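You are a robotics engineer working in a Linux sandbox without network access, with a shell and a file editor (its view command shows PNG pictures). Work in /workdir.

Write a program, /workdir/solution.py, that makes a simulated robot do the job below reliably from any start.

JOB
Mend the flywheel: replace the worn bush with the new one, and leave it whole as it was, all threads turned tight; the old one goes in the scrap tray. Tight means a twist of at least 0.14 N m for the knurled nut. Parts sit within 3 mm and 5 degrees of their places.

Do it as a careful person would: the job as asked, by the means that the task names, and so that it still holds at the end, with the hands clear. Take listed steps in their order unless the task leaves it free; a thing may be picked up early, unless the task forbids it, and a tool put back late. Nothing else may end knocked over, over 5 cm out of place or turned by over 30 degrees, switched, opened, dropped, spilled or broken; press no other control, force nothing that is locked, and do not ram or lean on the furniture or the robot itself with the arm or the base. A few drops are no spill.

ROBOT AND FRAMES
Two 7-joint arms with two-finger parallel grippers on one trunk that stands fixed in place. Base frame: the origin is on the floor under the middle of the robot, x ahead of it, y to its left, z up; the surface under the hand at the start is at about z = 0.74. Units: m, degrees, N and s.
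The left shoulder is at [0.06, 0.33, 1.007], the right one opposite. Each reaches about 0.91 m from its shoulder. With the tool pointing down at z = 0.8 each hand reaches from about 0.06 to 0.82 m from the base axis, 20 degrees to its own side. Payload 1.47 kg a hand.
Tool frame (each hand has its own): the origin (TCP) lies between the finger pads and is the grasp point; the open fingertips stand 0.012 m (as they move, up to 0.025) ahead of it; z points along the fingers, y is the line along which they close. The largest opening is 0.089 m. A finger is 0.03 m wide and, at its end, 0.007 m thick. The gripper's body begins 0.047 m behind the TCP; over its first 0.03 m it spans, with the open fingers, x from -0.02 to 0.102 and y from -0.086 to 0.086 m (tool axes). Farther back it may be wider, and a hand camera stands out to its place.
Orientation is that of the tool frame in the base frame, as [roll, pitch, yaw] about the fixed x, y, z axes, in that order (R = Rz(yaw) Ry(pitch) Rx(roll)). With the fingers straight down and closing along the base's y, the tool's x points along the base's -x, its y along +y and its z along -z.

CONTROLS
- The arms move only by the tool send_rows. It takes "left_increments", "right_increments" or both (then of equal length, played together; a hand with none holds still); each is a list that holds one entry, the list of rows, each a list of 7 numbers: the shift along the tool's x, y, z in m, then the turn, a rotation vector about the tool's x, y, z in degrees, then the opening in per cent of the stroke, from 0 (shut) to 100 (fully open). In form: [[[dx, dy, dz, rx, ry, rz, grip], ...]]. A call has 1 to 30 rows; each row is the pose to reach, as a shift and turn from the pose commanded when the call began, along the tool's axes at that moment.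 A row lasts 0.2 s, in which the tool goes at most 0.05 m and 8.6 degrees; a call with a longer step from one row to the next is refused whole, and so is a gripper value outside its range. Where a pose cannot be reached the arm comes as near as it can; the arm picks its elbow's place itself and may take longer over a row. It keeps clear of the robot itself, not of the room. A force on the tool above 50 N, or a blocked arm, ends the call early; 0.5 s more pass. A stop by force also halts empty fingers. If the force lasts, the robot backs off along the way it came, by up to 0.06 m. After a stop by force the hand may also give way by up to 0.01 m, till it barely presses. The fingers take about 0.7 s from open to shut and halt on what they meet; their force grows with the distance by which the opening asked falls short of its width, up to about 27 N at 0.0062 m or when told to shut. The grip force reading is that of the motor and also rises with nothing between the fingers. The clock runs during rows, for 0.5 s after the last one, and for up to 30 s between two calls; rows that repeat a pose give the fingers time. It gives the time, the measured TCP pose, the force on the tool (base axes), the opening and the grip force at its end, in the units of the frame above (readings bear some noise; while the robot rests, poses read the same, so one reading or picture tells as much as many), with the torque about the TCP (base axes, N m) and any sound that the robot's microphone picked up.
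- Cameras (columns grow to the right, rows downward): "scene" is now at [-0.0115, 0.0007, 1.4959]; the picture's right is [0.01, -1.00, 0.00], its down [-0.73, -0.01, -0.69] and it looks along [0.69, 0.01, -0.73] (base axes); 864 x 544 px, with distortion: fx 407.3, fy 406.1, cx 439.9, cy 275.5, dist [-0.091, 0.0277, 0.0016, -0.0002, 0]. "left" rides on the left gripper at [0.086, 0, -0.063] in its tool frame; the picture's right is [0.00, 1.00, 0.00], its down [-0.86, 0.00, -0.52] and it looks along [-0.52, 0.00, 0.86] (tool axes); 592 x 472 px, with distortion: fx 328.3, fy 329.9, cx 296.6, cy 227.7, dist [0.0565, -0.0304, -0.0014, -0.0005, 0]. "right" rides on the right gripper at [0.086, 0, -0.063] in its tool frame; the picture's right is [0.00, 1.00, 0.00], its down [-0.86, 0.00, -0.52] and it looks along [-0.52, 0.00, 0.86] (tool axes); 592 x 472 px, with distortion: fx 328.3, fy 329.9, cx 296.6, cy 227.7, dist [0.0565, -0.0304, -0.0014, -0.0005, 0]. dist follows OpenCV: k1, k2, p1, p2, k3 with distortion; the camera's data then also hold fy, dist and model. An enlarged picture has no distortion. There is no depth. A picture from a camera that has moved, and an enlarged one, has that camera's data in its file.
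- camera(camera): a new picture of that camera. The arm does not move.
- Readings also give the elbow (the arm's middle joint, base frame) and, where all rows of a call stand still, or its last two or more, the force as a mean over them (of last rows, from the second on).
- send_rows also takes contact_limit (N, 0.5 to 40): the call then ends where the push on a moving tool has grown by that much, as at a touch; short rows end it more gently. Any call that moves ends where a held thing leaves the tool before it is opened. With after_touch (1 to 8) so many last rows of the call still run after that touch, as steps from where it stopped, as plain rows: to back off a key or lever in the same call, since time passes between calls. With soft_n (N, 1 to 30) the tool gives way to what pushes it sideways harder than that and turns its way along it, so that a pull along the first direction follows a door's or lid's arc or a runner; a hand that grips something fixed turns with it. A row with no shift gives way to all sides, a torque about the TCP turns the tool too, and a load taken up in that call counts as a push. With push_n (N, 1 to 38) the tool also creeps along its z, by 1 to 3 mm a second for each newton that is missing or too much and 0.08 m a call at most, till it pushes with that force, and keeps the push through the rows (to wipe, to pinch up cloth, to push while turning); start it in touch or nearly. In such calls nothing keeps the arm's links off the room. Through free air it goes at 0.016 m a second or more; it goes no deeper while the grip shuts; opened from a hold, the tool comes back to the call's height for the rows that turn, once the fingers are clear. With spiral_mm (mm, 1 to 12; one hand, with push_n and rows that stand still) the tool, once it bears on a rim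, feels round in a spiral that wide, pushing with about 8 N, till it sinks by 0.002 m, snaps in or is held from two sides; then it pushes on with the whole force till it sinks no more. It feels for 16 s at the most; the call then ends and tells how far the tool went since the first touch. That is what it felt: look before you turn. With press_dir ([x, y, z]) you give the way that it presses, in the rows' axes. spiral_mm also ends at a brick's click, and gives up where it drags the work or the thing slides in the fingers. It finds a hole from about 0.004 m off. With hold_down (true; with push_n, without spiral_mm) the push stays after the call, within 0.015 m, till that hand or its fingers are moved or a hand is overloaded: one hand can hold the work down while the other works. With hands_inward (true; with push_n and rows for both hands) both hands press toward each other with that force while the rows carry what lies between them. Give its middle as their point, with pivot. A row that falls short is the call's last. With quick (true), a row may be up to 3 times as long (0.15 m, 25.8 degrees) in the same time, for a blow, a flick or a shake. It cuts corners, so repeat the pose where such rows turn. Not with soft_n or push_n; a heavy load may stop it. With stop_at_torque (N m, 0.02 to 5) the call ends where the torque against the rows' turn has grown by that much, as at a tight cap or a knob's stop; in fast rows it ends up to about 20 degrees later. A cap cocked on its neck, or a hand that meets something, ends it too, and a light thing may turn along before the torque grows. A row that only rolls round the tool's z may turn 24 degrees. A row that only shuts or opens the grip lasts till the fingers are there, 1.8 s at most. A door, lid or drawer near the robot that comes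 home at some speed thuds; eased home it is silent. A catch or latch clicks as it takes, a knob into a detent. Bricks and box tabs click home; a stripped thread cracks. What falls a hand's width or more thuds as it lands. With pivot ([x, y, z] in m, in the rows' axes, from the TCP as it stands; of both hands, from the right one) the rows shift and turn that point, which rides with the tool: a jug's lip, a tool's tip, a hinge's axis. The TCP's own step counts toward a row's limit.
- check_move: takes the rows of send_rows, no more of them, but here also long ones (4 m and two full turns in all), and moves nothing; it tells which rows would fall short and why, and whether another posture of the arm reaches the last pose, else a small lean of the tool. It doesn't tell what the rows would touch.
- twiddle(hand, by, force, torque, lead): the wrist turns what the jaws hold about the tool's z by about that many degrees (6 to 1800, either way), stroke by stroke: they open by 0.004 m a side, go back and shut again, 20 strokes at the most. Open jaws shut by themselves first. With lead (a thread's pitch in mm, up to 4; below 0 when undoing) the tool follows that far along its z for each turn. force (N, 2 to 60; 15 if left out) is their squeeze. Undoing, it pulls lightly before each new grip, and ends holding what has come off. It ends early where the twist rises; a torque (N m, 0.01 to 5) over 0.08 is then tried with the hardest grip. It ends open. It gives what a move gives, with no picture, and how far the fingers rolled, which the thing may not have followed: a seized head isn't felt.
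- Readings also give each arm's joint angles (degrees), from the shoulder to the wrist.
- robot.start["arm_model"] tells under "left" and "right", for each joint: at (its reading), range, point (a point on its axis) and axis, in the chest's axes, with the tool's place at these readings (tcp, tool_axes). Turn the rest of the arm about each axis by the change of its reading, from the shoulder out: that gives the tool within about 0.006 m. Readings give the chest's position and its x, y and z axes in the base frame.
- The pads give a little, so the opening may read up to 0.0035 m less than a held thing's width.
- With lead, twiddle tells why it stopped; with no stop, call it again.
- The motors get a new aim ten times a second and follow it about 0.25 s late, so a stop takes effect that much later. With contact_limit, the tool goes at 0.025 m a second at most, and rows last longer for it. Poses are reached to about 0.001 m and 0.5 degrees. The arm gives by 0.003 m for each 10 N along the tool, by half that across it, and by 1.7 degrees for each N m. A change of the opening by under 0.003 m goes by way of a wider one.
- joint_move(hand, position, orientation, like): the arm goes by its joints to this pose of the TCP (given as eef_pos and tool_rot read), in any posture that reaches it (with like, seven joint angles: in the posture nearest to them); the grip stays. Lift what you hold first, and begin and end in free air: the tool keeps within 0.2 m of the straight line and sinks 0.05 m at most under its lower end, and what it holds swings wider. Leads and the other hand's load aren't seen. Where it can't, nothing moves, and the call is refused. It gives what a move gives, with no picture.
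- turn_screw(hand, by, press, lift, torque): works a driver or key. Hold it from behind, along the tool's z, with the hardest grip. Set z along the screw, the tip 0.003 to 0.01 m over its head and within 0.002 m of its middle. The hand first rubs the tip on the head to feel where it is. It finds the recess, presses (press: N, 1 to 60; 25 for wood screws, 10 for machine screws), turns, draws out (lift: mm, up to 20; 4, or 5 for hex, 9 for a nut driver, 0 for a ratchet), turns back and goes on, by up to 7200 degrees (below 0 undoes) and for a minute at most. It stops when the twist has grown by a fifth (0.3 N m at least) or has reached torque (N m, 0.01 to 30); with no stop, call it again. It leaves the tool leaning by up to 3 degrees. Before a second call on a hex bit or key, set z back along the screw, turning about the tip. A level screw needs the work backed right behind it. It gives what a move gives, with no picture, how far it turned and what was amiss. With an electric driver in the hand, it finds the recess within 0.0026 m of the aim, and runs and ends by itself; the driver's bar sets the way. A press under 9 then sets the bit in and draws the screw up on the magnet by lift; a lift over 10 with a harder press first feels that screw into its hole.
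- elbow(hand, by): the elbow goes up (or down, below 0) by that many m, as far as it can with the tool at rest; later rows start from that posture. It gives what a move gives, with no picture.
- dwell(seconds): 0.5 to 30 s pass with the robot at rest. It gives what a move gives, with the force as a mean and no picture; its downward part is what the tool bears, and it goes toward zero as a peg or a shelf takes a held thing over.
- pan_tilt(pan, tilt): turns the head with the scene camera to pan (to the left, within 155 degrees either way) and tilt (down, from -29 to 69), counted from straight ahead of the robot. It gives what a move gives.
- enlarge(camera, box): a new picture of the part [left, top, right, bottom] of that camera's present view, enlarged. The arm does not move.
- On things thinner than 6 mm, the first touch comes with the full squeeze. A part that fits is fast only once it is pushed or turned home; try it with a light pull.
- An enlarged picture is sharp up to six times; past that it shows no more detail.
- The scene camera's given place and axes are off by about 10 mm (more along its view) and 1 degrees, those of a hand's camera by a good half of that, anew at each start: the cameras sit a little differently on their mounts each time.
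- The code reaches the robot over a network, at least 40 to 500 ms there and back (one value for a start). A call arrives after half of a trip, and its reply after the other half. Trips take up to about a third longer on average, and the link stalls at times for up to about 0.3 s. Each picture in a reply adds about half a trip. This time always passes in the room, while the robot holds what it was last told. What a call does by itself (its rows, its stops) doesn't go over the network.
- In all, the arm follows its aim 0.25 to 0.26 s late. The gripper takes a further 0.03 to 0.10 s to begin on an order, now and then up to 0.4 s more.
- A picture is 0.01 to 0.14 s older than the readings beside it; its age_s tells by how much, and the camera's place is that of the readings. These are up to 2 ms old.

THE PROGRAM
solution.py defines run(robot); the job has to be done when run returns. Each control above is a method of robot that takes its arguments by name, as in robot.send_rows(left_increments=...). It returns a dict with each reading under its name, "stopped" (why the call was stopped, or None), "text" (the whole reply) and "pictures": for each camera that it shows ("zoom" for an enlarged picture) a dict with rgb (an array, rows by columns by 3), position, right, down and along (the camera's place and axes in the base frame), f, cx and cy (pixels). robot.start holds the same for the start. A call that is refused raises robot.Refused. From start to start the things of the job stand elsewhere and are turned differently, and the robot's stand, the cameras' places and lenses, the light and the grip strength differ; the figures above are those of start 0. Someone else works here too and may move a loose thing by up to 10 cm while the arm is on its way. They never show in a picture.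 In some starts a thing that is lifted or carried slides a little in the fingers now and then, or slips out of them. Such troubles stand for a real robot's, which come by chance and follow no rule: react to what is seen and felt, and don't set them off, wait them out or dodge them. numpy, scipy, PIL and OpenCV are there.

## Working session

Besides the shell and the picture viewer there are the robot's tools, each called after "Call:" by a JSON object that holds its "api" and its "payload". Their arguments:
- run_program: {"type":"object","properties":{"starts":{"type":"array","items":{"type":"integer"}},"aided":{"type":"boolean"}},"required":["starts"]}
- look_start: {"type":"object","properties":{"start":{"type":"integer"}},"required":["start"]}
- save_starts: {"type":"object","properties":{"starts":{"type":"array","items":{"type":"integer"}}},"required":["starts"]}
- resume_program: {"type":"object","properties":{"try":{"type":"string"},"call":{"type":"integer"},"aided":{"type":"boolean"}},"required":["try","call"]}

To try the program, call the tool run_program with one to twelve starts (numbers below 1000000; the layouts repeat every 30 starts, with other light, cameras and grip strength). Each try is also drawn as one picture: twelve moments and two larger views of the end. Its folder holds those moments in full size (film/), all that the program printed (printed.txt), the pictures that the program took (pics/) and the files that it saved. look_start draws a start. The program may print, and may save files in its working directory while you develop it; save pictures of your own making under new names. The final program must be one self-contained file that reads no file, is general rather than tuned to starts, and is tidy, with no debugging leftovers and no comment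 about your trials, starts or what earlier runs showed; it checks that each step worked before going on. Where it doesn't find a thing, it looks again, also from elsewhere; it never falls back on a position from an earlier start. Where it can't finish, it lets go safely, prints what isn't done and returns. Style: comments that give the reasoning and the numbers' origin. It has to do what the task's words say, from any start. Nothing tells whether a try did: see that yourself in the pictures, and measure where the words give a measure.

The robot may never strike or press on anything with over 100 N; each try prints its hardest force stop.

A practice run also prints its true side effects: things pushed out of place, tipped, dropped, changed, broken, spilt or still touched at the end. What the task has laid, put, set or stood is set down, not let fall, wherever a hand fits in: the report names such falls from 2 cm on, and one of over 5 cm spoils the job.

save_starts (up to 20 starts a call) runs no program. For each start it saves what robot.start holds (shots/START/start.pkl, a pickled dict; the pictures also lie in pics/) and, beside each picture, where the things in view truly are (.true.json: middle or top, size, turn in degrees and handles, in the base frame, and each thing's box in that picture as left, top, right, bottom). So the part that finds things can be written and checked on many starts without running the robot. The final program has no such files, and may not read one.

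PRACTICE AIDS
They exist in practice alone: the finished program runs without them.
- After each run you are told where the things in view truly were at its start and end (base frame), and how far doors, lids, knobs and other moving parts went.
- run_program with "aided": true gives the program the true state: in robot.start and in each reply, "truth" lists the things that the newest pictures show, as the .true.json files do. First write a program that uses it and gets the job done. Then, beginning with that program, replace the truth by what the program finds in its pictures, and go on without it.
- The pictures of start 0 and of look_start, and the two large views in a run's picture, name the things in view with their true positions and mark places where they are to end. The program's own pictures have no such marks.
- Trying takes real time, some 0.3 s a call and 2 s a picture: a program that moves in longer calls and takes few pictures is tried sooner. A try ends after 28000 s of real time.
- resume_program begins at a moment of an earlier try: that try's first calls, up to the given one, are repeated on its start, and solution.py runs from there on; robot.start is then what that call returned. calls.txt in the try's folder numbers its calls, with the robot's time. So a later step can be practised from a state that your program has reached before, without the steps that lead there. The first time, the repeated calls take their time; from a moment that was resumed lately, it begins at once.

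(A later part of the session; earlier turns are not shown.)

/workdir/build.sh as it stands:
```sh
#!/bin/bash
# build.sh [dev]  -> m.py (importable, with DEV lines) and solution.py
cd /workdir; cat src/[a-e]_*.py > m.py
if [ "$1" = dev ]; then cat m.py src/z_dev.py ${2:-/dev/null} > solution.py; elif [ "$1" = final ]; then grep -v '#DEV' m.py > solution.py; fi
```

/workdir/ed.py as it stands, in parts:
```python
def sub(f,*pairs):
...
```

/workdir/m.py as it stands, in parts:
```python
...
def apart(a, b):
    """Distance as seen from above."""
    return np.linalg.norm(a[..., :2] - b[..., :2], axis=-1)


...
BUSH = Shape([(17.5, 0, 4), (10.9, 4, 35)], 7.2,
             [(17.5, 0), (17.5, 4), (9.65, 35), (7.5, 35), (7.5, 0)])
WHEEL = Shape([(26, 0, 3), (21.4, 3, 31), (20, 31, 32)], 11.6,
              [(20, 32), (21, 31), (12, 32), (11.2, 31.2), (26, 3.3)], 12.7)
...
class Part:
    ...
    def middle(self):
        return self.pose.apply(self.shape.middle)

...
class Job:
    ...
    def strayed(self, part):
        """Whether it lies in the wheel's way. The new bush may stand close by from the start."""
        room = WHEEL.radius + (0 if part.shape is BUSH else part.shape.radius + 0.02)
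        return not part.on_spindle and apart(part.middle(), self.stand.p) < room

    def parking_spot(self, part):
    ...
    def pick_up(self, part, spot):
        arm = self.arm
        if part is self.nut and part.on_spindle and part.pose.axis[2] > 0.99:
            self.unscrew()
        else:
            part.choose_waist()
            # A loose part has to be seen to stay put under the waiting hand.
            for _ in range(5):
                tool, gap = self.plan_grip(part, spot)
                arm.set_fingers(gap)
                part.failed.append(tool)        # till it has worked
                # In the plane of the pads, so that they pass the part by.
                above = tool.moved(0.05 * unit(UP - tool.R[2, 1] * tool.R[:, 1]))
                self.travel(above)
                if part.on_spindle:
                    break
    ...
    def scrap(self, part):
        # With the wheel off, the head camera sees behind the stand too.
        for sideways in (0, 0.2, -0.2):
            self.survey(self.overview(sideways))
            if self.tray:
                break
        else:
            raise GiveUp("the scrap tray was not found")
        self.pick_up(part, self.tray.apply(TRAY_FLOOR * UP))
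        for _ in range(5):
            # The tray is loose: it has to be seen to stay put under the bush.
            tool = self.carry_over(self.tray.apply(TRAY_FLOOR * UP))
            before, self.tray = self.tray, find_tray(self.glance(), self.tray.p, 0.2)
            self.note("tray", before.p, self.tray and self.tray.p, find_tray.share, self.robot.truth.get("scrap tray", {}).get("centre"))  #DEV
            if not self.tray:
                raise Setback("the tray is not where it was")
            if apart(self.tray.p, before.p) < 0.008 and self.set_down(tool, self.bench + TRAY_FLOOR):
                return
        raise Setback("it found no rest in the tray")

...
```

```bash
cd /workdir && cat src/x_drop.py ed.py lf.sh && cat > /tmp/e1.py <<'EOF'
from ed import sub
sub('e', '''        """Whether it lies in the wheel's way. The new bush may stand close by from the start."""
        room = WHEEL.radius + (0 if part.shape is BUSH else part.shape.radius + 0.02)
        return not part.on_spindle and apart(part.middle(), self.stand.p) < room
''', '''        """Whether it lies in the wheel's way, or is the wheel and lies against another part."""
        if part.on_spindle:
            return False
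        if part is self.wheel and any(apart(other.middle(), part.middle()) < WHEEL.radius + other.shape.radius + 0.005
                                      for other in self.parts if other is not part and not other.lost):
            return True
        # The new bush may stand close by from the start.
        room = WHEEL.radius + (0 if part.shape is BUSH else part.shape.radius + 0.02)
        return apart(part.middle(), self.stand.p) < room
''',
'''            # A loose part has to be seen to stay put under the waiting hand.
''', '''            # A loose part may have been moved meanwhile, so look again from above it.
''',
'''            # The tray is loose: it has to be seen to stay put under the bush.
''', '''            # The tray is loose too, so look again from above it.
''')
EOF
PYTHONPATH=. python /tmp/e1.py && ./build.sh dev src/x_drop.py; ls runs | tail -5; ./lf.sh 044_start363 2>/dev/null | head -60
```

```text
DROPS=6; P=0.5; TILT=0.0; ONLY=None
_travel=Job.travel; _follow=Arm.follow; _st={}
def travel(self,goal,**k):
    if 'rng' not in _st: _st['rng']=np.random.default_rng(int(abs(self.robot.start['right_eef_pos'][0])*1e4)+int(abs(self.robot.start['left_eef_pos'][1])*1e8)); _st['n']=0
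    g=_st['rng']; a=self.arm
    if not(self.held and _st['n']<DROPS and (not ONLY or self.held.name in ONLY) and g.random()<P): return _travel(self,goal,**k)
    def follow(poses,**o):
        del a.follow
        k=g.integers(1,len(poses)); a.follow(poses[:k],**o); t=0
        if g.random()<TILT:
            t=g.choice([-1,1])*(g.uniform(25,45) if self.held is not self.wheel else g.uniform(5,15)); up=a.pose.moved(0.02*UP); tl=up@Pose(R=turn(Y,t))
            if a.reaches(tl) and self.chart().overlaps(tl.apply(hand_points(0.06)))[1]<0: a.move(up); a.move(tl)
            else: t=0
        _st['n']+=1; self.robot.say('PRINT INJECT',self.held.name,a.pose.p.round(3),round(t))
        a.set_fingers(a.gap+0.008); a.move(a.pose.moved(0.03*UP))
        if t: a.move(up.moved(0.03*UP))
        a.set_fingers(0)
        raise Setback('it slipped (injected)')
    a.follow=follow
    _travel(self,goal)
Job.travel=travel
def sub(f,*pairs):
    p='/workdir/src/'+{'a':'a_geometry','b':'b_vision','c':'c_chart','d':'d_arm','e':'e_job','z':'z_dev'}[f]+'.py'; s=open(p).read()
    for a,b in zip(pairs[::2],pairs[1::2]):
        if isinstance(a,tuple):
            assert s.count(a[0])==1,(s.count(a[0]),a[0]); i=s.index(a[0]); j=s.index(a[1],i) if a[1] else len(s); s=s[:i]+b+s[j:]
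        else:
            assert s.count(a)==1,(s.count(a),a); s=s.replace(a,b)
    open(p,'w').write(s)
#!/bin/bash
grep -E "PRINT|FORCE|hunt|STEP${2:+|$2}" runs/$1/log.txt | grep -v "(injected)" | sed 's/PRINT //; s/true tilt/tt/; s/knurled //; s/clutch //; s/  */ /g; s/^\[\([0-9]*\) [0-9.]*\]/\1/' | cut -c1-110
044_start372
044_start375
044_start376
044_start381
044_start382
21 STEP park nut
89 INJECT nut [ 0.602 -0.113 0.888] 0
105 hunt nut [ 0.5664 -0.1348 0.8152] tilt 178.3 q 0.62 ERR [0.4 0.2 0.2] tt 180
112 hunt nut [ 0.5666 -0.1347 0.809 ] tilt 1.2 q 0.64 ERR [ 0.6 0.3 -6. ] tt 180
112 STEP park nut
117 nut: it is not where it was expected
126 hunt nut [ 0.5663 -0.1348 0.8153] tilt 178.3 q 0.63 ERR [0.3 0.2 0.3] tt 180
126 STEP park nut
145 STEP park ring
157 INJECT ring [ 0.63 -0.261 0.809] 0
173 hunt ring [ 0.6295 -0.2598 0.7433] tilt 0.7 q 0.85 ERR [ 0.5 0.2 -0.7] tt 0
173 STEP park wheel
186 INJECT wheel [ 0.46 -0.089 0.846] 0
202 hunt wheel [ 0.4576 -0.0871 0.7677] tilt 16.2 q 0.62 ERR [-0.4 0.9 0.7] tt 16
202 STEP scrap worn bush
220 INJECT worn bush [0.503 0.093 0.822] 0
236 hunt worn bush [0.5026 0.0931 0.7612] tilt 0.1 q 0.78 ERR [0.6 1.1 0.2] tt 0
236 STEP fit_on new bush
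247 new bush: the fingers met something
256 hunt new bush [ 0.5268 -0.0969 0.7576] tilt 0.0 q 0.53 ERR [0.8 1.1 0.6] tt 0
256 STEP fit_on new bush
262 new bush: the fingers met something
272 hunt new bush [ 0.527 -0.0968 0.7574] tilt 0.2 q 0.54 ERR [-0. 0.2 0.4] tt 0
272 STEP fit_on new bush
278 new bush: the fingers met something
287 hunt new bush [ 0.527 -0.0968 0.7575] tilt 0.1 q 0.53 ERR [-0. 0.2 0.5] tt 0
287 STEP fit_on new bush
293 new bush: it is not where it was expected
302 hunt new bush [ 0.5269 -0.0969 0.7577] tilt 0.2 q 0.54 ERR [-0.1 0.1 0.7] tt 0
302 STEP fit_on new bush
314 INJECT new bush [ 0.559 -0.088 0.85 ] 0
331 hunt new bush [ 0.5527 -0.09 0.7578] tilt 0.5 q 0.59 ERR [0.7 1. 0.8] tt 0
331 STEP park new bush
338 new bush: the fingers met something
347 hunt new bush [ 0.5526 -0.0901 0.7582] tilt 0.3 q 0.63 ERR [0.6 0.9 1.2] tt 0
347 STEP park new bush
353 new bush: the fingers met something
362 hunt new bush [ 0.5527 -0.09 0.7578] tilt 0.1 q 0.62 ERR [0.7 1. 0.8] tt 0
362 STEP park new bush
367 new bush: it is not where it was expected
377 hunt new bush [ 0.5527 -0.0901 0.7578] tilt 0.1 q 0.63 ERR [0.7 0.9 0.8] tt 0
377 STEP park new bush
382 new bush: it is not where it was expected
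391 hunt new bush [ 0.5528 -0.0901 0.7577] tilt 0.3 q 0.63 ERR [0.8 0.9 0.7] tt 0
391 STEP park new bush
405 new bush: it slipped out of the fingers
416 hunt new bush [ 0.5415 -0.087 0.7583] tilt 0.2 q 0.67 ERR [0.5 1. 1.3] tt 0
416 STEP fit_on new bush
423 new bush: the fingers met something
432 hunt new bush [ 0.5418 -0.0868 0.7582] tilt 1.3 q 0.73 ERR [0.8 1.2 1.2] tt 0
432 STEP fit_on new bush
438 new bush: the fingers met something
448 hunt new bush [ 0.5416 -0.087 0.7581] tilt 0.1 q 0.72 ERR [0.6 1. 1.1] tt 0
448 STEP fit_on new bush
453 new bush: it is not where it was expected
462 hunt new bush [ 0.5415 -0.0869 0.7579] tilt 0.1 q 0.73 ERR [0.5 1.1 0.9] tt 0
462 STEP fit_on new bush
468 new bush: the fingers met something
477 hunt new bush [ 0.5415 -0.087 0.758 ] tilt 0.0 q 0.73 ERR [0.5 1. 1. ] tt 0
477 STEP fit_on new bush
```

Call:
{"api": "run_program", "payload": {"starts": [363,382,401,403,405,407,409,411,413,415,417,419], "aided": true}}

```text
start 363: the program ran to its end; ended at 569 s after 219 calls; force stops 0; side effects: bw nut on the floor; picture: runs/045_start363/film.png
truly, at the start (base frame, m): new bush middle [0.526, -0.098, 0.757], turned -146.0 degrees; spoked wheel middle [0.617, -0.103, 0.804], turned -90.0 degrees; clutch ring middle [0.617, -0.103, 0.824], turned -90.0 degrees; knurled nut middle [0.617, -0.103, 0.836], turned -90.0 degrees; scrap top [0.502, 0.094, 0.744], turned -155.0 degrees; scrap tray middle [0.502, 0.094, 0.751], turned -155.0 degrees; form slice middle [0.519, 0.277, 0.75], turned -94.0 degrees; finial middle [0.627, 0.192, 0.751], turned -90.0 degrees; form slice middle [0.624, 0.277, 0.75], turned -87.0 degrees; form slice middle [0.514, 0.397, 0.75], turned -85.0 degrees
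truly, at the end (base frame, m): new bush middle [0.526, -0.098, 0.757], turned -146.0 degrees; spoked wheel middle [0.386, -0.074, 0.756], turned -75.0 degrees; clutch ring middle [0.48, -0.19, 0.744], turned -88.0 degrees; knurled nut middle [0.917, -1.415, 0.02], turned -63.0 degrees; worn bush middle [0.617, -0.102, 0.802], turned -93.0 degrees; scrap top [0.502, 0.094, 0.744], turned -155.0 degrees; form slice middle [0.514, 0.397, 0.75], turned -85.0 degrees
Stopped: the knurled nut was not found.
Not done: the new bush is not in its seat; the wheel is not in its seat; the clutch ring is not in its seat; the knurled nut is not in its seat; the worn bush is not in the scrap tray.

start 382: the program ran to its end; ended at 1052 s after 560 calls; force stops 0; side effects: none; picture: runs/045_start382/film.png
truly, at the start (base frame, m): new bush middle [0.529, -0.143, 0.757], turned 84.0 degrees; spoked wheel middle [0.617, -0.153, 0.804], turned -90.0 degrees; clutch ring middle [0.617, -0.153, 0.824], turned -90.0 degrees; knurled nut middle [0.617, -0.153, 0.836], turned -90.0 degrees; scrap top [0.572, 0.012, 0.744], turned -81.0 degrees; form slice middle [0.519, 0.227, 0.75], turned -94.0 degrees; scrap tray middle [0.572, 0.012, 0.751], turned -81.0 degrees; finial middle [0.627, 0.142, 0.751], turned -90.0 degrees; form slice middle [0.624, 0.227, 0.75], turned -87.0 degrees; form slice middle [0.514, 0.347, 0.75], turned -85.0 degrees
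truly, at the end (base frame, m): new bush middle [0.617, -0.153, 0.802], turned 33.0 degrees; spoked wheel middle [0.616, -0.152, 0.804], turned -90.0 degrees; clutch ring middle [0.617, -0.153, 0.824], turned -31.0 degrees; knurled nut middle [0.617, -0.153, 0.836], turned -167.0 degrees; worn bush middle [0.574, 0.015, 0.761], turned 25.0 degrees; scrap top [0.572, 0.018, 0.744], turned -81.0 degrees; form slice middle [0.514, 0.347, 0.75], turned -85.0 degrees
worn bush: the tray is not where it was
The flywheel is mended.

start 401: the program ran to its end; ended at 1434 s after 880 calls; force stops 0; side effects: none; picture: runs/045_start401/film.png
truly, at the start (base frame, m): new bush middle [0.496, -0.062, 0.757], turned -79.0 degrees; spoked wheel middle [0.617, -0.203, 0.804], turned -90.0 degrees; clutch ring middle [0.617, -0.203, 0.824], turned -90.0 degrees; knurled nut middle [0.617, -0.203, 0.836], turned -90.0 degrees; scrap top [0.7, -0.023, 0.744], turned -71.0 degrees; form slice middle [0.519, 0.177, 0.75], turned -94.0 degrees; finial middle [0.627, 0.092, 0.751], turned -90.0 degrees; form slice middle [0.624, 0.177, 0.75], turned -87.0 degrees; form slice middle [0.514, 0.297, 0.75], turned -85.0 degrees; form slice middle [0.627, 0.297, 0.75], turned -93.0 degrees; scrap tray middle [0.7, -0.023, 0.751], turned -71.0 degrees; form slice middle [0.736, 0.177, 0.75], turned -95.0 degrees
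truly, at the end (base frame, m): new bush middle [0.617, -0.203, 0.802], turned 124.0 degrees; spoked wheel middle [0.618, -0.203, 0.804], turned -90.0 degrees; clutch ring middle [0.617, -0.203, 0.824], turned -28.0 degrees; knurled nut middle [0.617, -0.203, 0.836], turned 125.0 degrees; worn bush middle [0.682, 0.007, 0.761], turned 79.0 degrees; scrap top [0.699, -0.02, 0.744], turned -70.0 degrees
new bush: the hand can't get there
new bush: the hand can't get there
new bush: the hand can't get there
new bush: the hand can't get there
new bush: the hand can't get there
new bush: the hand can't get there
new bush: the hand can't get there
new bush: the hand can't get there
new bush: the arm fell short
new bush: the fingers met something
The flywheel is mended.

start 403: the program ran to its end; ended at 1128 s after 543 calls; force stops 0; side effects: none; picture: runs/045_start403/film.png
truly, at the start (base frame, m): new bush middle [0.727, -0.095, 0.757], turned 18.0 degrees; spoked wheel middle [0.667, -0.153, 0.804], turned -90.0 degrees; clutch ring middle [0.667, -0.153, 0.824], turned -90.0 degrees; knurled nut middle [0.667, -0.153, 0.836], turned -90.0 degrees; scrap top [0.649, 0.032, 0.744], turned 154.0 degrees; form slice middle [0.569, 0.227, 0.75], turned -94.0 degrees; scrap tray middle [0.649, 0.032, 0.751], turned 154.0 degrees; finial middle [0.677, 0.142, 0.751], turned -90.0 degrees; form slice middle [0.564, 0.347, 0.75], turned -85.0 degrees; form slice middle [0.674, 0.227, 0.75], turned -87.0 degrees; form slice middle [0.677, 0.347, 0.75], turned -93.0 degrees; form slice middle [0.786, 0.227, 0.75], turned -95.0 degrees
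truly, at the end (base frame, m): spoked wheel middle [0.667, -0.153, 0.804], turned -90.0 degrees; clutch ring middle [0.667, -0.153, 0.824], turned -90.0 degrees; knurled nut middle [0.667, -0.153, 0.836], turned -133.0 degrees; worn bush middle [0.65, 0.027, 0.761], turned 153.0 degrees; scrap top [0.649, 0.032, 0.744], turned 154.0 degrees
The flywheel is mended.

start 405: the program ran to its end; ended at 854 s after 434 calls; force stops 0; side effects: none; picture: runs/045_start405/film.png
truly, at the start (base frame, m): new bush middle [0.524, 0.038, 0.757], turned 100.0 degrees; spoked wheel middle [0.667, -0.103, 0.804], turned -90.0 degrees; clutch ring middle [0.667, -0.103, 0.824], turned -90.0 degrees; knurled nut middle [0.667, -0.103, 0.836], turned -90.0 degrees; scrap top [0.667, 0.061, 0.744], turned -118.0 degrees; form slice middle [0.569, 0.277, 0.75], turned -94.0 degrees; finial middle [0.677, 0.192, 0.751], turned -90.0 degrees; scrap tray middle [0.667, 0.061, 0.751], turned -118.0 degrees; form slice middle [0.674, 0.277, 0.75], turned -87.0 degrees; form slice middle [0.564, 0.397, 0.75], turned -85.0 degrees
truly, at the end (base frame, m): new bush middle [0.667, -0.103, 0.802], turned 90.0 degrees; spoked wheel middle [0.667, -0.102, 0.804], turned -90.0 degrees; clutch ring middle [0.667, -0.103, 0.824], turned -39.0 degrees; knurled nut middle [0.667, -0.103, 0.836], turned 15.0 degrees; worn bush middle [0.665, 0.064, 0.761], turned -88.0 degrees; scrap top [0.667, 0.061, 0.744], turned -118.0 degrees
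The flywheel is mended.

start 407: the program ran to its end; ended at 1208 s after 555 calls; force stops 0; side effects: none; picture: runs/045_start407/film.png
truly, at the start (base frame, m): new bush middle [0.553, 0.101, 0.757], turned -36.0 degrees; spoked wheel middle [0.667, -0.103, 0.804], turned -90.0 degrees; clutch ring middle [0.667, -0.103, 0.824], turned -90.0 degrees; knurled nut middle [0.667, -0.103, 0.836], turned -90.0 degrees; scrap top [0.7, 0.069, 0.744], turned 74.0 degrees
truly, at the end (base frame, m): new bush middle [0.667, -0.103, 0.802], turned -30.0 degrees; spoked wheel middle [0.666, -0.102, 0.804], turned -90.0 degrees; clutch ring middle [0.667, -0.102, 0.824], turned -112.0 degrees; knurled nut middle [0.667, -0.103, 0.836], turned -134.0 degrees; worn bush middle [0.699, 0.066, 0.761], turned 120.0 degrees; scrap top [0.7, 0.069, 0.744], turned 74.0 degrees
wheel: it is not where it was expected
The flywheel is mended.

start 409: the program ran to its end; ended at 1523 s after 611 calls; force stops 0; side effects: bw nut on the floor; picture: runs/045_start409/film.png
truly, at the start (base frame, m): new bush middle [0.524, -0.048, 0.757], turned -143.0 degrees; spoked wheel middle [0.617, -0.153, 0.804], turned -90.0 degrees; clutch ring middle [0.617, -0.153, 0.824], turned -90.0 degrees; knurled nut middle [0.617, -0.153, 0.836], turned -90.0 degrees; scrap top [0.64, 0.06, 0.744], turned -95.0 degrees; form slice middle [0.519, 0.227, 0.75], turned -94.0 degrees; finial middle [0.627, 0.142, 0.751], turned -90.0 degrees; form slice middle [0.624, 0.227, 0.75], turned -87.0 degrees; form slice middle [0.514, 0.347, 0.75], turned -85.0 degrees; scrap tray middle [0.64, 0.06, 0.751], turned -95.0 degrees; form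 slice middle [0.627, 0.347, 0.75], turned -93.0 degrees; form slice middle [0.736, 0.227, 0.75], turned -95.0 degrees
truly, at the end (base frame, m): new bush middle [0.617, -0.153, 0.802], turned -37.0 degrees; spoked wheel middle [0.46, 0.02, 0.756], turned -75.0 degrees; clutch ring middle [0.461, -0.13, 0.744], turned -90.0 degrees; knurled nut middle [0.924, -0.723, 0.008], turned 7.0 degrees; worn bush middle [0.637, 0.046, 0.761], turned -81.0 degrees; scrap top [0.64, 0.05, 0.744], turned -96.0 degrees; form slice middle [0.514, 0.347, 0.75], turned -85.0 degrees
new bush: it is not where it was expected
Stopped: the knurled nut was not found.
Not done: the wheel is not in its seat; the clutch ring is not in its seat; the knurled nut is not in its seat.

start 411: the program ran to its end; ended at 1106 s after 609 calls; force stops 0; side effects: none; picture: runs/045_start411/film.png
truly, at the start (base frame, m): new bush middle [0.589, 0.008, 0.757], turned -108.0 degrees; spoked wheel middle [0.717, -0.153, 0.804], turned -90.0 degrees; clutch ring middle [0.717, -0.153, 0.824], turned -90.0 degrees; knurled nut middle [0.717, -0.153, 0.836], turned -90.0 degrees; scrap top [0.706, 0.007, 0.744], turned -111.0 degrees; form slice middle [0.619, 0.227, 0.75], turned -94.0 degrees; form slice middle [0.614, 0.347, 0.75], turned -85.0 degrees; finial middle [0.727, 0.142, 0.751], turned -90.0 degrees; form slice middle [0.724, 0.227, 0.75], turned -87.0 degrees; scrap tray middle [0.706, 0.007, 0.751], turned -111.0 degrees
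truly, at the end (base frame, m): new bush middle [0.717, -0.153, 0.802], turned -52.0 degrees; spoked wheel middle [0.717, -0.153, 0.804], turned -87.0 degrees; clutch ring middle [0.717, -0.153, 0.824], turned -90.0 degrees; knurled nut middle [0.717, -0.153, 0.836], turned 109.0 degrees; worn bush middle [0.716, 0.005, 0.761], turned -75.0 degrees; scrap top [0.706, 0.007, 0.744], turned -111.0 degrees
The flywheel is mended.

start 413: the program ran to its end; ended at 1164 s after 588 calls; force stops 0; side effects: none; picture: runs/045_start413/film.png
truly, at the start (base frame, m): new bush middle [0.692, -0.065, 0.757], turned -39.0 degrees; spoked wheel middle [0.717, -0.153, 0.804], turned -90.0 degrees; clutch ring middle [0.717, -0.153, 0.824], turned -90.0 degrees; knurled nut middle [0.717, -0.153, 0.836], turned -90.0 degrees; scrap top [0.582, -0.129, 0.744], turned -105.0 degrees; scrap tray middle [0.582, -0.129, 0.751], turned -105.0 degrees; form slice middle [0.619, 0.227, 0.75], turned -94.0 degrees
truly, at the end (base frame, m): new bush middle [0.717, -0.153, 0.802], turned -125.0 degrees; spoked wheel middle [0.717, -0.153, 0.804], turned -90.0 degrees; clutch ring middle [0.717, -0.153, 0.824], turned 140.0 degrees; knurled nut middle [0.717, -0.153, 0.836], turned -92.0 degrees; worn bush middle [0.582, -0.13, 0.761], turned -152.0 degrees; scrap top [0.577, -0.133, 0.744], turned -106.0 degrees
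clutch ring: the fingers met something
clutch ring: it is not where it was expected
The flywheel is mended.

start 415: the program ran to its end; ended at 929 s after 464 calls; force stops 0; side effects: none; picture: runs/045_start415/film.png
truly, at the start (base frame, m): new bush middle [0.642, -0.094, 0.757], turned -112.0 degrees; spoked wheel middle [0.617, -0.203, 0.804], turned -90.0 degrees; clutch ring middle [0.617, -0.203, 0.824], turned -90.0 degrees; knurled nut middle [0.617, -0.203, 0.836], turned -90.0 degrees; scrap top [0.5, 0.051, 0.744], turned 107.0 degrees; scrap tray middle [0.5, 0.051, 0.751], turned 107.0 degrees; form slice middle [0.519, 0.177, 0.75], turned -94.0 degrees; finial middle [0.627, 0.092, 0.751], turned -90.0 degrees; form slice middle [0.624, 0.177, 0.75], turned -87.0 degrees; form slice middle [0.514, 0.297, 0.75], turned -85.0 degrees; form slice middle [0.627, 0.297, 0.75], turned -93.0 degrees; form slice middle [0.736, 0.177, 0.75], turned -95.0 degrees
truly, at the end (base frame, m): new bush middle [0.617, -0.203, 0.802], turned -120.0 degrees; spoked wheel middle [0.617, -0.203, 0.804], turned -90.0 degrees; clutch ring middle [0.617, -0.203, 0.824], turned -120.0 degrees; knurled nut middle [0.617, -0.203, 0.836], turned -98.0 degrees; worn bush middle [0.494, 0.058, 0.761], turned -64.0 degrees; scrap top [0.5, 0.051, 0.744], turned 107.0 degrees
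The flywheel is mended.

start 417: the program ran to its end; ended at 1040 s after 514 calls; force stops 0; side effects: none; picture: runs/045_start417/film.png
truly, at the start (base frame, m): new bush middle [0.655, -0.047, 0.757], turned -78.0 degrees; spoked wheel middle [0.667, -0.153, 0.804], turned -90.0 degrees; clutch ring middle [0.667, -0.153, 0.824], turned -90.0 degrees; knurled nut middle [0.667, -0.153, 0.836], turned -90.0 degrees; scrap top [0.488, -0.051, 0.744], turned 174.0 degrees; scrap tray middle [0.488, -0.051, 0.751], turned 174.0 degrees; form slice middle [0.569, 0.227, 0.75], turned -94.0 degrees
truly, at the end (base frame, m): new bush middle [0.667, -0.153, 0.802], turned -89.0 degrees; spoked wheel middle [0.668, -0.152, 0.804], turned -90.0 degrees; clutch ring middle [0.667, -0.153, 0.824], turned -31.0 degrees; knurled nut middle [0.667, -0.153, 0.836], turned -109.0 degrees; worn bush middle [0.499, -0.05, 0.761], turned -153.0 degrees; scrap top [0.487, -0.052, 0.744], turned 175.0 degrees
The flywheel is mended.

start 419: the program ran to its end; ended at 1672 s after 650 calls; force stops 0; side effects: none; picture: runs/045_start419/film.png
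truly, at the start (base frame, m): new bush middle [0.582, 0.03, 0.757], turned 121.0 degrees; spoked wheel middle [0.717, -0.103, 0.804], turned -90.0 degrees; clutch ring middle [0.717, -0.103, 0.824], turned -90.0 degrees; knurled nut middle [0.717, -0.103, 0.836], turned -90.0 degrees; scrap top [0.591, -0.11, 0.744], turned 54.0 degrees; scrap tray middle [0.591, -0.11, 0.751], turned 54.0 degrees; form slice middle [0.619, 0.277, 0.75], turned -94.0 degrees
truly, at the end (base frame, m): new bush middle [0.717, -0.102, 0.802], turned 73.0 degrees; spoked wheel middle [0.717, -0.102, 0.804], turned -30.0 degrees; clutch ring middle [0.717, -0.103, 0.824], turned -105.0 degrees; knurled nut middle [0.717, -0.103, 0.836], turned -111.0 degrees; worn bush middle [0.551, -0.085, 0.761], turned -100.0 degrees; scrap top [0.563, -0.093, 0.744], turned 63.0 degrees
wheel: the arm fell short
wheel: the arm fell short
wheel: the arm fell short
worn bush: it is not where it was expected
clutch ring: the fingers closed to 0 mm, not 36
The flywheel is mended.
```

```bash
cd /workdir && ./lf.sh 045_start363 | head -30; echo; ./lf.sh 045_start409 | tail -32; echo; ./lf.sh 045_start401 | sed -n 10,60p; echo; ./lf.sh 045_start419 | head -50
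```

```text
21 STEP park nut
89 INJECT nut [ 0.602 -0.113 0.887] 0
105 hunt nut [ 0.6419 -0.0649 0.7959] tilt 35.7 q 0.39 ERR [-275.1 1350.1 775.9] tt 90
117 hunt nut [ 0.6581 -0.1047 0.7906] tilt 27.3 q 0.38 ERR [-258.9 1310.3 770.6] tt 90
126 hunt nut [0.517 0.0659 0.7596] tilt 93.4 q 0.32 ERR [-400. 1480.9 739.6] tt 90
126 STEP park ring
145 STEP park wheel
156 INJECT wheel [ 0.38 -0.079 0.825] 0
172 hunt wheel [ 0.3871 -0.0736 0.7557] tilt 0.3 q 0.63 ERR [ 1.1 0.4 -0.3] tt 0
181 hunt nut [ 0.4862 -0.179 0.7486] tilt 8.5 q 0.41 ERR [-430.8 1236. 728.6] tt 90
188 hunt nut [ 0.4011 -0.118 0.7662] tilt 87.7 q 0.18 ERR [-515.9 1297. 746.2] tt 90
200 hunt nut [ 0.641 -0.0929 0.7672] tilt 89.2 q 0.23 ERR [-276. 1322.1 747.2] tt 90
209 hunt nut [ 0.414 -0.0118 0.7769] tilt 21.6 q 0.41 ERR [-503. 1403.2 756.9] tt 90
216 hunt nut [ 0.3737 -0.1098 0.7563] tilt 90.0 q 0.40 ERR [-543.3 1305.2 736.3] tt 90
216 Stopped: the nut was not found.
219 Not done: the new bush is not in its seat; the wheel is not in its seat; the ring is not in its seat; the 

293 STEP scrap worn bush
310 INJECT worn bush [0.628 0.047 0.825] 0
326 hunt worn bush [0.6368 0.0465 0.7616] tilt 0.1 q 0.81 ERR [-0.2 0.5 0.6] tt 0
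326 STEP fit_on new bush
332 new bush: it is not where it was expected
341 hunt new bush [0.4607 0.0094 0.758 ] tilt 0.1 q 0.78 ERR [0.7 0.4 1. ] tt 0
348 hunt new bush [0.4598 0.0092 0.7574] tilt 0.1 q 0.87 ERR [-0.2 0.2 0.4] tt 0
348 STEP fit_on new bush
374 STEP fit_on wheel
398 STEP fit_on ring
419 STEP fit_on nut
431 nut: it slipped out of the fingers
442 hunt nut [ 0.5136 -0.2284 0.7482] tilt 175.9 q 0.71 ERR [-1.4 0.6 0.2] tt 180
449 hunt nut [ 0.5144 -0.2289 0.7475] tilt 177.4 q 0.71 ERR [-0.6 0.1 -0.5] tt 180
449 STEP fit_on nut
462 nut: it slipped out of the fingers
473 hunt nut [ 0.5052 -0.2004 0.7479] tilt 171.9 q 0.75 ERR [-1.8 0.6 -0.1] tt 180
480 hunt nut [ 0.5067 -0.2006 0.7473] tilt 178.0 q 0.71 ERR [-0.3 0.4 -0.7] tt 180
480 STEP fit_on nut
495 nut: it slipped out of the fingers
506 hunt nut [ 0.5706 -0.1279 0.7725] tilt 95.0 q 0.43 ERR [-353.4 595.1 764.5] tt 180
513 hunt nut [ 0.6389 -0.1192 0.7916] tilt 14.9 q 0.41 ERR [-285.1 603.8 783.6] tt 180
525 hunt nut [ 0.6621 -0.1528 0.7954] tilt 32.9 q 0.42 ERR [-261.9 570.2 787.4] tt 180
532 hunt nut [ 0.6616 -0.1522 0.7942] tilt 22.2 q 0.39 ERR [-262.4 570.8 786.2] tt 180
541 hunt nut [0.623 0.0155 0.7721] tilt 63.6 q 0.37 ERR [-301. 738.5 764.1] tt 180
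541 STEP park ring
561 STEP park wheel
587 hunt nut [ 0.419 -0.0143 0.7657] tilt 84.5 q 0.26 ERR [-505. 708.7 757.7] tt 180
599 hunt nut [ 0.6389 -0.1702 0.7668] tilt 86.2 q 0.25 ERR [-285.1 552.8 758.8] tt 180
608 hunt nut [0.6464 0.0034 0.7684] tilt 117.4 q 0.38 ERR [-277.6 726.4 760.4] tt 180
608 Stopped: the nut was not found.
611 Not done: the wheel is not in its seat; the ring is not in its seat; the nut is not in its seat.

168 hunt ring [ 0.5038 -0.2593 0.7433] tilt 0.5 q 0.82 ERR [-0.2 -0.3 -0.7] tt 180
168 STEP park wheel
188 STEP scrap worn bush
203 INJECT worn bush [ 0.658 -0.092 0.858] 0
219 hunt worn bush [ 0.5936 -0.1286 0.7543] tilt 102.2 q 0.71 ERR [-0.4 0.4 0.3] tt 103
226 hunt worn bush [ 0.5937 -0.1293 0.7537] tilt 102.2 q 0.70 ERR [-0.3 -0.3 -0.3] tt 103
226 STEP scrap worn bush
242 INJECT worn bush [ 0.671 -0.054 0.826] 0
258 hunt worn bush [0.6814 0.0059 0.7617] tilt 0.1 q 0.82 ERR [ 0.4 -0.1 0.7] tt 0
265 hunt worn bush [0.6812 0.006 0.7616] tilt 0.3 q 0.83 ERR [ 0.2 -0. 0.6] tt 0
265 STEP fit_on new bush
279 INJECT new bush [ 0.577 -0.16 0.882] 0
295 hunt new bush [ 0.5099 -0.0975 0.7635] tilt 74.3 q 0.26 ERR [ 7.9 -3.5 9.5] tt 103
307 hunt new bush [ 0.5013 -0.0938 0.7539] tilt 102.2 q 0.71 ERR [-0.7 0.2 -0.1] tt 103
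307 STEP fit_on new bush
327 STEP fit_on new bush
352 new bush: the hand can't get there
362 STEP fit_on new bush
383 new bush: the hand can't get there
393 STEP fit_on new bush
414 new bush: the hand can't get there
424 STEP fit_on new bush
445 new bush: the hand can't get there
455 STEP fit_on new bush
476 new bush: the hand can't get there
486 STEP fit_on new bush
507 new bush: the hand can't get there
517 STEP fit_on new bush
538 new bush: the hand can't get there
548 STEP fit_on new bush
569 new bush: the hand can't get there
579 STEP fit_on new bush
595 new bush: the arm fell short
609 hunt new bush [ 0.6571 -0.0928 0.7603] tilt 164.5 q 0.20 ERR [-5.9 12.2 6.3] tt 102
621 hunt new bush [ 0.6624 -0.1046 0.7538] tilt 102.5 q 0.69 ERR [-0.6 0.4 -0.2] tt 102
621 STEP fit_on new bush
635 new bush: it slipped out of the fingers
647 hunt new bush [ 0.6698 -0.1026 0.7578] tilt 0.1 q 0.85 ERR [-0.2 -0.6 0.8] tt 0
647 STEP fit_on new bush
655 new bush: the fingers met something
664 hunt new bush [ 0.6698 -0.1025 0.7579] tilt 0.1 q 0.84 ERR [-0.2 -0.5 0.9] tt 0
664 STEP fit_on new bush
686 STEP fit_on wheel
710 STEP fit_on ring
731 STEP fit_on nut
751 STEP fit_on nut
771 STEP fit_on nut
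874 STEP inspect worn bush
880 The flywheel is mended.

21 STEP park nut
95 STEP park ring
113 STEP park wheel
126 INJECT wheel [ 0.44 -0.231 0.822] 0
142 hunt wheel [ 0.4392 -0.2312 0.7553] tilt 0.1 q 0.60 ERR [ 0.2 -0.2 -0.7] tt 0
142 STEP scrap worn bush
161 INJECT worn bush [ 0.595 -0.111 0.821] 0
177 hunt worn bush [ 0.5939 -0.1118 0.7604] tilt 0.2 q 0.83 ERR [-0.1 -0.8 -0.6] tt 0
177 STEP fit_on new bush
195 new bush: it slipped out of the fingers
206 hunt new bush [0.6585 0.0024 0.757 ] tilt 0.5 q 0.85 ERR [-0.5 -0.6 0. ] tt 0
213 hunt new bush [0.6586 0.0025 0.7569] tilt 0.0 q 0.86 ERR [-0.4 -0.5 -0.1] tt 0
213 STEP fit_on new bush
236 STEP fit_on wheel
248 INJECT wheel [ 0.68 -0.121 0.897] 0
264 hunt wheel [ 0.7112 -0.1389 0.8022] tilt 62.9 q 0.38 ERR [1.2 1.1 1.2] tt 57
276 hunt wheel [ 0.71 -0.1401 0.8003] tilt 56.6 q 0.60 ERR [-0. -0.1 -0.7] tt 57
283 hunt wheel [ 0.7098 -0.1401 0.8004] tilt 56.8 q 0.59 ERR [-0.2 -0.1 -0.6] tt 57
283 STEP park wheel
287 wheel: the arm fell short
297 hunt wheel [ 0.7095 -0.1402 0.8001] tilt 56.9 q 0.58 ERR [-0.5 -0.2 -0.9] tt 57
297 STEP park wheel
301 wheel: the arm fell short
311 hunt wheel [ 0.7096 -0.1403 0.7997] tilt 56.6 q 0.59 ERR [-0.4 -0.3 -1.3] tt 57
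311 STEP park wheel
315 wheel: the arm fell short
324 hunt wheel [ 0.7096 -0.1401 0.8001] tilt 57.1 q 0.58 ERR [-0.4 -0.1 -0.9] tt 57
324 STEP park wheel
336 INJECT wheel [ 0.707 -0.15 0.92 ] 0
353 hunt wheel [ 0.6876 -0.2038 0.7624] tilt 4.8 q 0.62 ERR [-0.4 0.2 -0.6] tt 5
360 hunt wheel [ 0.6878 -0.2041 0.7623] tilt 4.7 q 0.59 ERR [-0.2 -0.1 -0.7] tt 5
360 STEP park wheel
373 INJECT wheel [0.461 0.11 0.825] 0
389 hunt wheel [0.4604 0.1108 0.7553] tilt 0.1 q 0.64 ERR [-0.6 -0.2 -0.7] tt 0
389 STEP scrap worn bush
398 worn bush: it is not where it was expected
407 hunt worn bush [ 0.5515 -0.0846 0.761 ] tilt 0.1 q 0.77 ERR [-0.5 -0.6 -0. ] tt 0
414 hunt worn bush [ 0.5513 -0.0847 0.7608] tilt 0.1 q 0.79 ERR [-0.7 -0.7 -0.2] tt 0
414 STEP fit_on wheel
429 INJECT wheel [ 0.635 -0.035 0.858] 0
446 hunt wheel [ 0.6343 -0.0368 0.7633] tilt 13.1 q 0.60 ERR [-0.7 0.2 -0.7] tt 13
446 STEP park wheel
467 STEP fit_on wheel
490 STEP fit_on ring
499 ring: the fingers closed to 0 mm, not 36
510 hunt ring [0.4376 0.0009 0.743 ] tilt 2.1 q 0.89 ERR [-0.4 -0.1 -1. ] tt 0
517 hunt ring [0.4376 0.0007 0.7431] tilt 1.0 q 0.87 ERR [-0.4 -0.3 -0.9] tt 0
517 STEP fit_on ring
539 STEP fit_on nut
644 STEP inspect worn bush
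```

```bash
cd /workdir && awk '/^\[41[0-9] /,/^\[506 /' runs/045_start409/log.txt | cut -c1-170 | head -50; grep -n "INJECT\|hunt knurled" runs/045_start409/log.txt | head -8 | cut -c1-150; sed -n '419,432p;449,463p;480,496p' runs/045_start409/calls.txt | cut -c1-200
```

```text
[411 961.6] hold clutch ring [ 0.6181 -0.1509  0.8585] tilt 0.0 q 0.64 ERR [ 0.1  0.1 -0.5] true tilt 0 slid [-0.8 -0.2  0.6]
[415 970.0] slide [ 0.5 -0.2 -0.8]
[419 974.7] seat clutch ring [ 0.6176 -0.1526  0.8225] tilt 0.8 q 0.79 ERR [ 0.6  0.4 -1.5] true tilt 0 [ 1.   0.1 -1.4] [-0.1 -0.8 -0. ]
[419 974.7] spokes 0.30000489033052846
[419 974.7] STEP fit_on knurled nut
[419 974.7] option 0.3 roll 44 lean 0 spare 0.32
[424 981.0] confirm knurled nut [ 0.4456 -0.2058  0.7475] tilt 0.4 q 0.90 ERR [-0.4  0.2 -0.5] true tilt 0
[429 991.4] option 0.1 roll 34 lean 0 spare 0.131
[431 998.0]   !! send_rows ['stopped in row 8 (right hand): the held thing left the tool; the commanded pose is now the measured one'] [11, 13, 7, 120, -2, 47, -140]
[431 998.0] PRINT knurled nut: it slipped out of the fingers
[442 1017.2] hunt knurled nut [ 0.5136 -0.2284  0.7482] tilt 175.9 q 0.71 ERR [-1.4  0.6  0.2] true tilt 180
[449 1037.5] hunt knurled nut [ 0.5144 -0.2289  0.7475] tilt 177.4 q 0.71 ERR [-0.6  0.1 -0.5] true tilt 180
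[449 1037.5] STEP fit_on knurled nut
[449 1037.5] option 34.8 roll 133 lean 62 spare 0.344
[455 1051.3] confirm knurled nut [ 0.5144 -0.2274  0.7475] tilt 175.8 q 0.67 ERR [-0.6  1.6 -0.5] true tilt 180
[460 1061.4] option 22.4 roll 77 lean 32 spare 0.287
[462 1068.5]   !! send_rows ['stopped in row 24 (right hand): the held thing left the tool; the commanded pose is now the measured one'] [119, 43, -78, 145, 56, 20, -118]
[462 1068.5] PRINT knurled nut: it slipped out of the fingers
[473 1090.3] hunt knurled nut [ 0.5052 -0.2004  0.7479] tilt 171.9 q 0.75 ERR [-1.8  0.6 -0.1] true tilt 180
[480 1110.9] hunt knurled nut [ 0.5067 -0.2006  0.7473] tilt 178.0 q 0.71 ERR [-0.3  0.4 -0.7] true tilt 180
[480 1110.9] STEP fit_on knurled nut
[481 1116.4] option 34.8 roll 153 lean 61 spare 0.387
[486 1125.4] confirm knurled nut [ 0.5072 -0.1992  0.7473] tilt 175.9 q 0.70 ERR [ 0.2  1.8 -0.7] true tilt 180
[493 1138.5] option 22.4 roll 78 lean 32 spare 0.282
[495 1145.1]   !! send_rows ['stopped in row 24 (right hand): the held thing left the tool; the commanded pose is now the measured one'] [121, 45, -76, 146, 58, 17, -109]
[495 1145.1] PRINT knurled nut: it slipped out of the fingers
[496 1146.2]   !! send_rows ['heard: thud, thud'] [121, 45, -76, 146, 58, 17, -109]
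[506 1167.3] hunt knurled nut [ 0.5706 -0.1279  0.7725] tilt 95.0 q 0.43 ERR [-353.4  595.1  764.5] true tilt 180
21:[89 188.8] PRINT INJECT knurled nut [ 0.46  -0.192  0.809] 0
23:[105 214.0] hunt knurled nut [ 0.4457 -0.2058  0.7475] tilt 1.4 q 0.78 ERR [-0.3  0.2 -0.5] true tilt 0
33:[137 285.2] PRINT INJECT wheel [ 0.577 -0.105  0.899] 0
42:[186 471.0] PRINT INJECT wheel [ 0.508 -0.33   0.824] 0
48:[217 563.9] PRINT INJECT worn bush [0.635 0.023 0.835] 0
60:[277 681.3] PRINT INJECT worn bush [0.624 0.019 0.817] 0
67:[310 743.1] PRINT INJECT worn bush [0.628 0.047 0.825] 0
105:[442 1017.2] hunt knurled nut [ 0.5136 -0.2284  0.7482] tilt 175.9 q 0.71 ERR [-1.4  0.6  0.2] true tilt 180
419 975.0 s camera
420 975.5 s check_move
421 976.7 s send_rows
422 977.6 s send_rows
423 981.0 s send_rows
424 981.3 s camera
425 984.9 s send_rows
426 986.6 s send_rows
427 988.5 s send_rows
428 989.4 s send_rows
429 991.4 s send_rows
430 991.7 s check_move
431 998.0 s send_rows
432 999.2 s send_rows
449 1037.8 s camera
450 1041.3 s check_move
451 1042.5 s send_rows
452 1043.5 s send_rows
453 1050.3 s send_rows
454 1051.3 s send_rows
455 1051.6 s camera
456 1055.1 s send_rows
457 1056.7 s send_rows
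458 1058.5 s send_rows
459 1059.5 s send_rows
460 1061.4 s send_rows
461 1061.7 s check_move
462 1068.5 s send_rows
463 1069.7 s send_rows
480 1111.1 s camera
481 1116.4 s elbow
482 1116.7 s check_move
483 1117.9 s send_rows
484 1118.8 s send_rows
485 1125.4 s send_rows
486 1125.7 s camera
487 1129.3 s send_rows
488 1131.1 s send_rows
489 1132.9 s send_rows
490 1134.0 s send_rows
491 1136.0 s send_rows
492 1137.4 s elbow
493 1138.5 s elbow
494 1138.8 s check_move
495 1145.1 s send_rows
496 1146.2 s send_rows
```

```bash
cd /workdir && awk '/^\[307 /,/^\[414 /' runs/045_start401/log.txt | cut -c1-170 | head -70
```

```text
[307 628.9] hunt new bush [ 0.5013 -0.0938  0.7539] tilt 102.2 q 0.71 ERR [-0.7  0.2 -0.1] true tilt 103
[307 628.9] STEP fit_on new bush
[307 628.9] option 17.1 roll 248 lean 12 spare 0.189
[312 646.6] confirm new bush [ 0.5013 -0.0934  0.7537] tilt 103.0 q 0.81 ERR [-0.7  0.6 -0.3] true tilt 103
[317 655.5] option 9.5 roll 148 lean 60 spare 0.302
[321 664.0] taken 0.0
[323 669.8] down [ 0.0011  0.     -0.0006] [ 0.4 -0.2  0.5]
[327 674.0] confirm new bush [ 0.5479 -0.0693  0.7574] tilt 0.6 q 0.78 ERR [-1.1  0.7  0.4] true tilt 0
[327 674.0] STEP fit_on new bush
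[330 678.2] option 0.3 roll 44 lean 0 spare 0.172
[336 687.7] confirm new bush [ 0.5484 -0.0704  0.7574] tilt 0.4 q 0.87 ERR [-0.6 -0.4  0.4] true tilt 0
[341 696.3] option 4.1 roll 39 lean 0 spare 0.149
[342 696.3]   !! check_move ['right hand would fall short: row 2, 3 (row 2: joint 6 at its end (1 is at the shoulder); short by 0.011 m and 1.0 degrees; another posture o
[342 696.3] option 4.2 roll 69 lean 0 spare 0.149
[343 696.3]   !! check_move ['right hand would fall short: row 6, 7 (row 6: joint 6 at its end (1 is at the shoulder); short by 0.019 m and 4.0 degrees; another posture o
[343 696.3] option 4.3 roll 99 lean 0 spare 0.149
[344 696.3]   !! check_move ['right hand would fall short: row 11, 12 (row 11: joint 6 at its end (1 is at the shoulder); short by 0.015 m and 6.0 degrees; another postur
[344 696.3] option 4.4 roll 129 lean 0 spare 0.15
[345 696.3]   !! check_move ['right hand would fall short: row 14, 15, 16 (row 14: joint 6 at its end (1 is at the shoulder); short by 0.005 m and 3.0 degrees; another po
[345 696.3] option 4.5 roll 159 lean 0 spare 0.15
[346 696.3]   !! check_move ['right hand would fall short: row 19, 20 (row 19: joint 6 at its end (1 is at the shoulder); short by 0.005 m and 4.0 degrees; another postur
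[346 696.3] option 4.6 roll 189 lean 0 spare 0.151
[347 696.3]   !! check_move ['right hand would fall short: row 12, 13 (row 12: joint 6 at its end (1 is at the shoulder); short by 0.011 m and 11.0 degrees; another postu
[347 696.3] option 4.7 roll 219 lean 0 spare 0.151
[348 696.3]   !! check_move ['right hand would fall short: row 13, 14, 15, 16 (row 13: joint 6, 7 at its end (1 is at the shoulder); short by 0.004 m and 3.0 degrees; ano
[348 696.3] option 4.8 roll 249 lean 0 spare 0.151
[349 696.3]   !! check_move ['right hand would fall short: row 13, 14, 15, 16, 17, 18 (row 13: joint 6, 7 at its end (1 is at the shoulder); short by 0.003 m and 4.0 degr
[349 696.3] option 4.9 roll 279 lean 0 spare 0.151
[350 696.3]   !! check_move ['right hand would fall short: row 13, 14, 15, 16, 17, 18, 19, 20 (row 13: joint 6, 7 at its end (1 is at the shoulder); short by 0.004 m and 
[350 696.3] option 5.0 roll 309 lean 0 spare 0.151
[351 696.3]   !! check_move ['right hand would fall short: row 10, 11, 12, 13, 14, 15, 16 (row 10: joint 6, 7 at its end (1 is at the shoulder); short by 0.013 m and 22.0
[351 696.3] option 6.1 roll 339 lean 0 spare 0.15
[352 696.3]   !! check_move ['right hand would fall short: row 9, 10, 11, 12, 13, 14, 15, 16, 17 (row 9: joint 6, 7 at its end (1 is at the shoulder); short by 0.002 m an
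[352 696.3] PRINT new bush: the hand can't get there
[353 699.2] option 0.2 roll 45 lean 0 spare 0.164
[356 701.2] taken 0.0
[358 706.6] down [-0.0009  0.0014  0.0001] [ 0.1 -0.9  0.3]
[362 710.8] confirm new bush [ 0.5487 -0.0587  0.7574] tilt 0.3 q 0.87 ERR [-0.3  0.3  0.4] true tilt 0
[362 710.8] STEP fit_on new bush
[362 710.8] option 0.3 roll 43 lean 0 spare 0.166
[367 714.5] confirm new bush [ 0.5487 -0.0588  0.7574] tilt 0.4 q 0.86 ERR [-0.3  0.2  0.4] true tilt 0
[372 723.0] option 4.1 roll 39 lean 0 spare 0.15
[373 723.0]   !! check_move ['right hand would fall short: row 2, 3 (row 2: joint 6 at its end (1 is at the shoulder); short by 0.012 m and 1.0 degrees; another posture o
[373 723.0] option 4.2 roll 69 lean 0 spare 0.15
[374 723.0]   !! check_move ['right hand would fall short: row 6, 7 (row 6: joint 6 at its end (1 is at the shoulder); short by 0.011 m and 2.0 degrees; another posture o
[374 723.0] option 4.3 roll 99 lean 0 spare 0.15
[375 723.0]   !! check_move ['right hand would fall short: row 11, 12 (row 11: joint 6 at its end (1 is at the shoulder); short by 0.017 m and 6.0 degrees; another postur
[375 723.0] option 4.4 roll 129 lean 0 spare 0.149
[376 723.0]   !! check_move ['right hand would fall short: row 15, 16 (row 15: joint 6 at its end (1 is at the shoulder); short by 0.011 m and 7.0 degrees; another postur
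[376 723.0] option 4.5 roll 159 lean 0 spare 0.15
[377 723.0]   !! check_move ['right hand would fall short: row 19, 20 (row 19: joint 6 at its end (1 is at the shoulder); short by 0.01 m and 7.0 degrees; another posture
[377 723.0] option 4.6 roll 189 lean 0 spare 0.15
[378 723.0]   !! check_move ['right hand would fall short: row 13 (row 13: joint 6 at its end (1 is at the shoulder); short by 0.009 m and 7.0 degrees; another posture of
[378 723.0] option 4.7 roll 219 lean 0 spare 0.15
[379 723.0]   !! check_move ['right hand would fall short: row 13, 14, 15, 16 (row 13: joint 6, 7 at its end (1 is at the shoulder); short by 0.004 m and 3.0 degrees; ano
[379 723.0] option 4.8 roll 249 lean 0 spare 0.15
[380 723.0]   !! check_move ['right hand would fall short: row 13, 14, 15, 16, 17, 18 (row 13: joint 6, 7 at its end (1 is at the shoulder); short by 0.003 m and 4.0 degr
[380 723.0] option 4.9 roll 279 lean 0 spare 0.151
[381 723.0]   !! check_move ['right hand would fall short: row 14, 15, 16, 17, 18, 19, 20, 21 (row 14: joint 6, 7 at its end (1 is at the shoulder); short by 0.01 m and 1
[381 723.0] option 5.0 roll 309 lean 0 spare 0.151
[382 723.0]   !! check_move ['right hand would fall short: row 10, 11, 12, 13, 14, 15, 16 (row 10: joint 6, 7 at its end (1 is at the shoulder); short by 0.014 m and 22.0
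[382 723.0] option 6.0 roll 339 lean 0 spare 0.151
[383 723.0]   !! check_move ['right hand would fall short: row 9, 10, 11, 12, 13, 14, 15, 16, 17 (row 9: joint 6, 7 at its end (1 is at the shoulder); short by 0.002 m an
[383 723.0] PRINT new bush: the hand can't get there
[384 725.7] option 0.2 roll 44 lean 0 spare 0.165
[387 727.4] taken 0.0
[389 732.8] down [-0.0014 -0.0004  0.0001] [-1.  -0.2 -1.2]
[393 737.0] confirm new bush [ 0.5487 -0.0607  0.7574] tilt 0.5 q 0.86 ERR [-0.3 -0.7  0.4] true tilt 0
[393 737.0] STEP fit_on new bush
[393 737.0] option 0.3 roll 43 lean 0 spare 0.167
```

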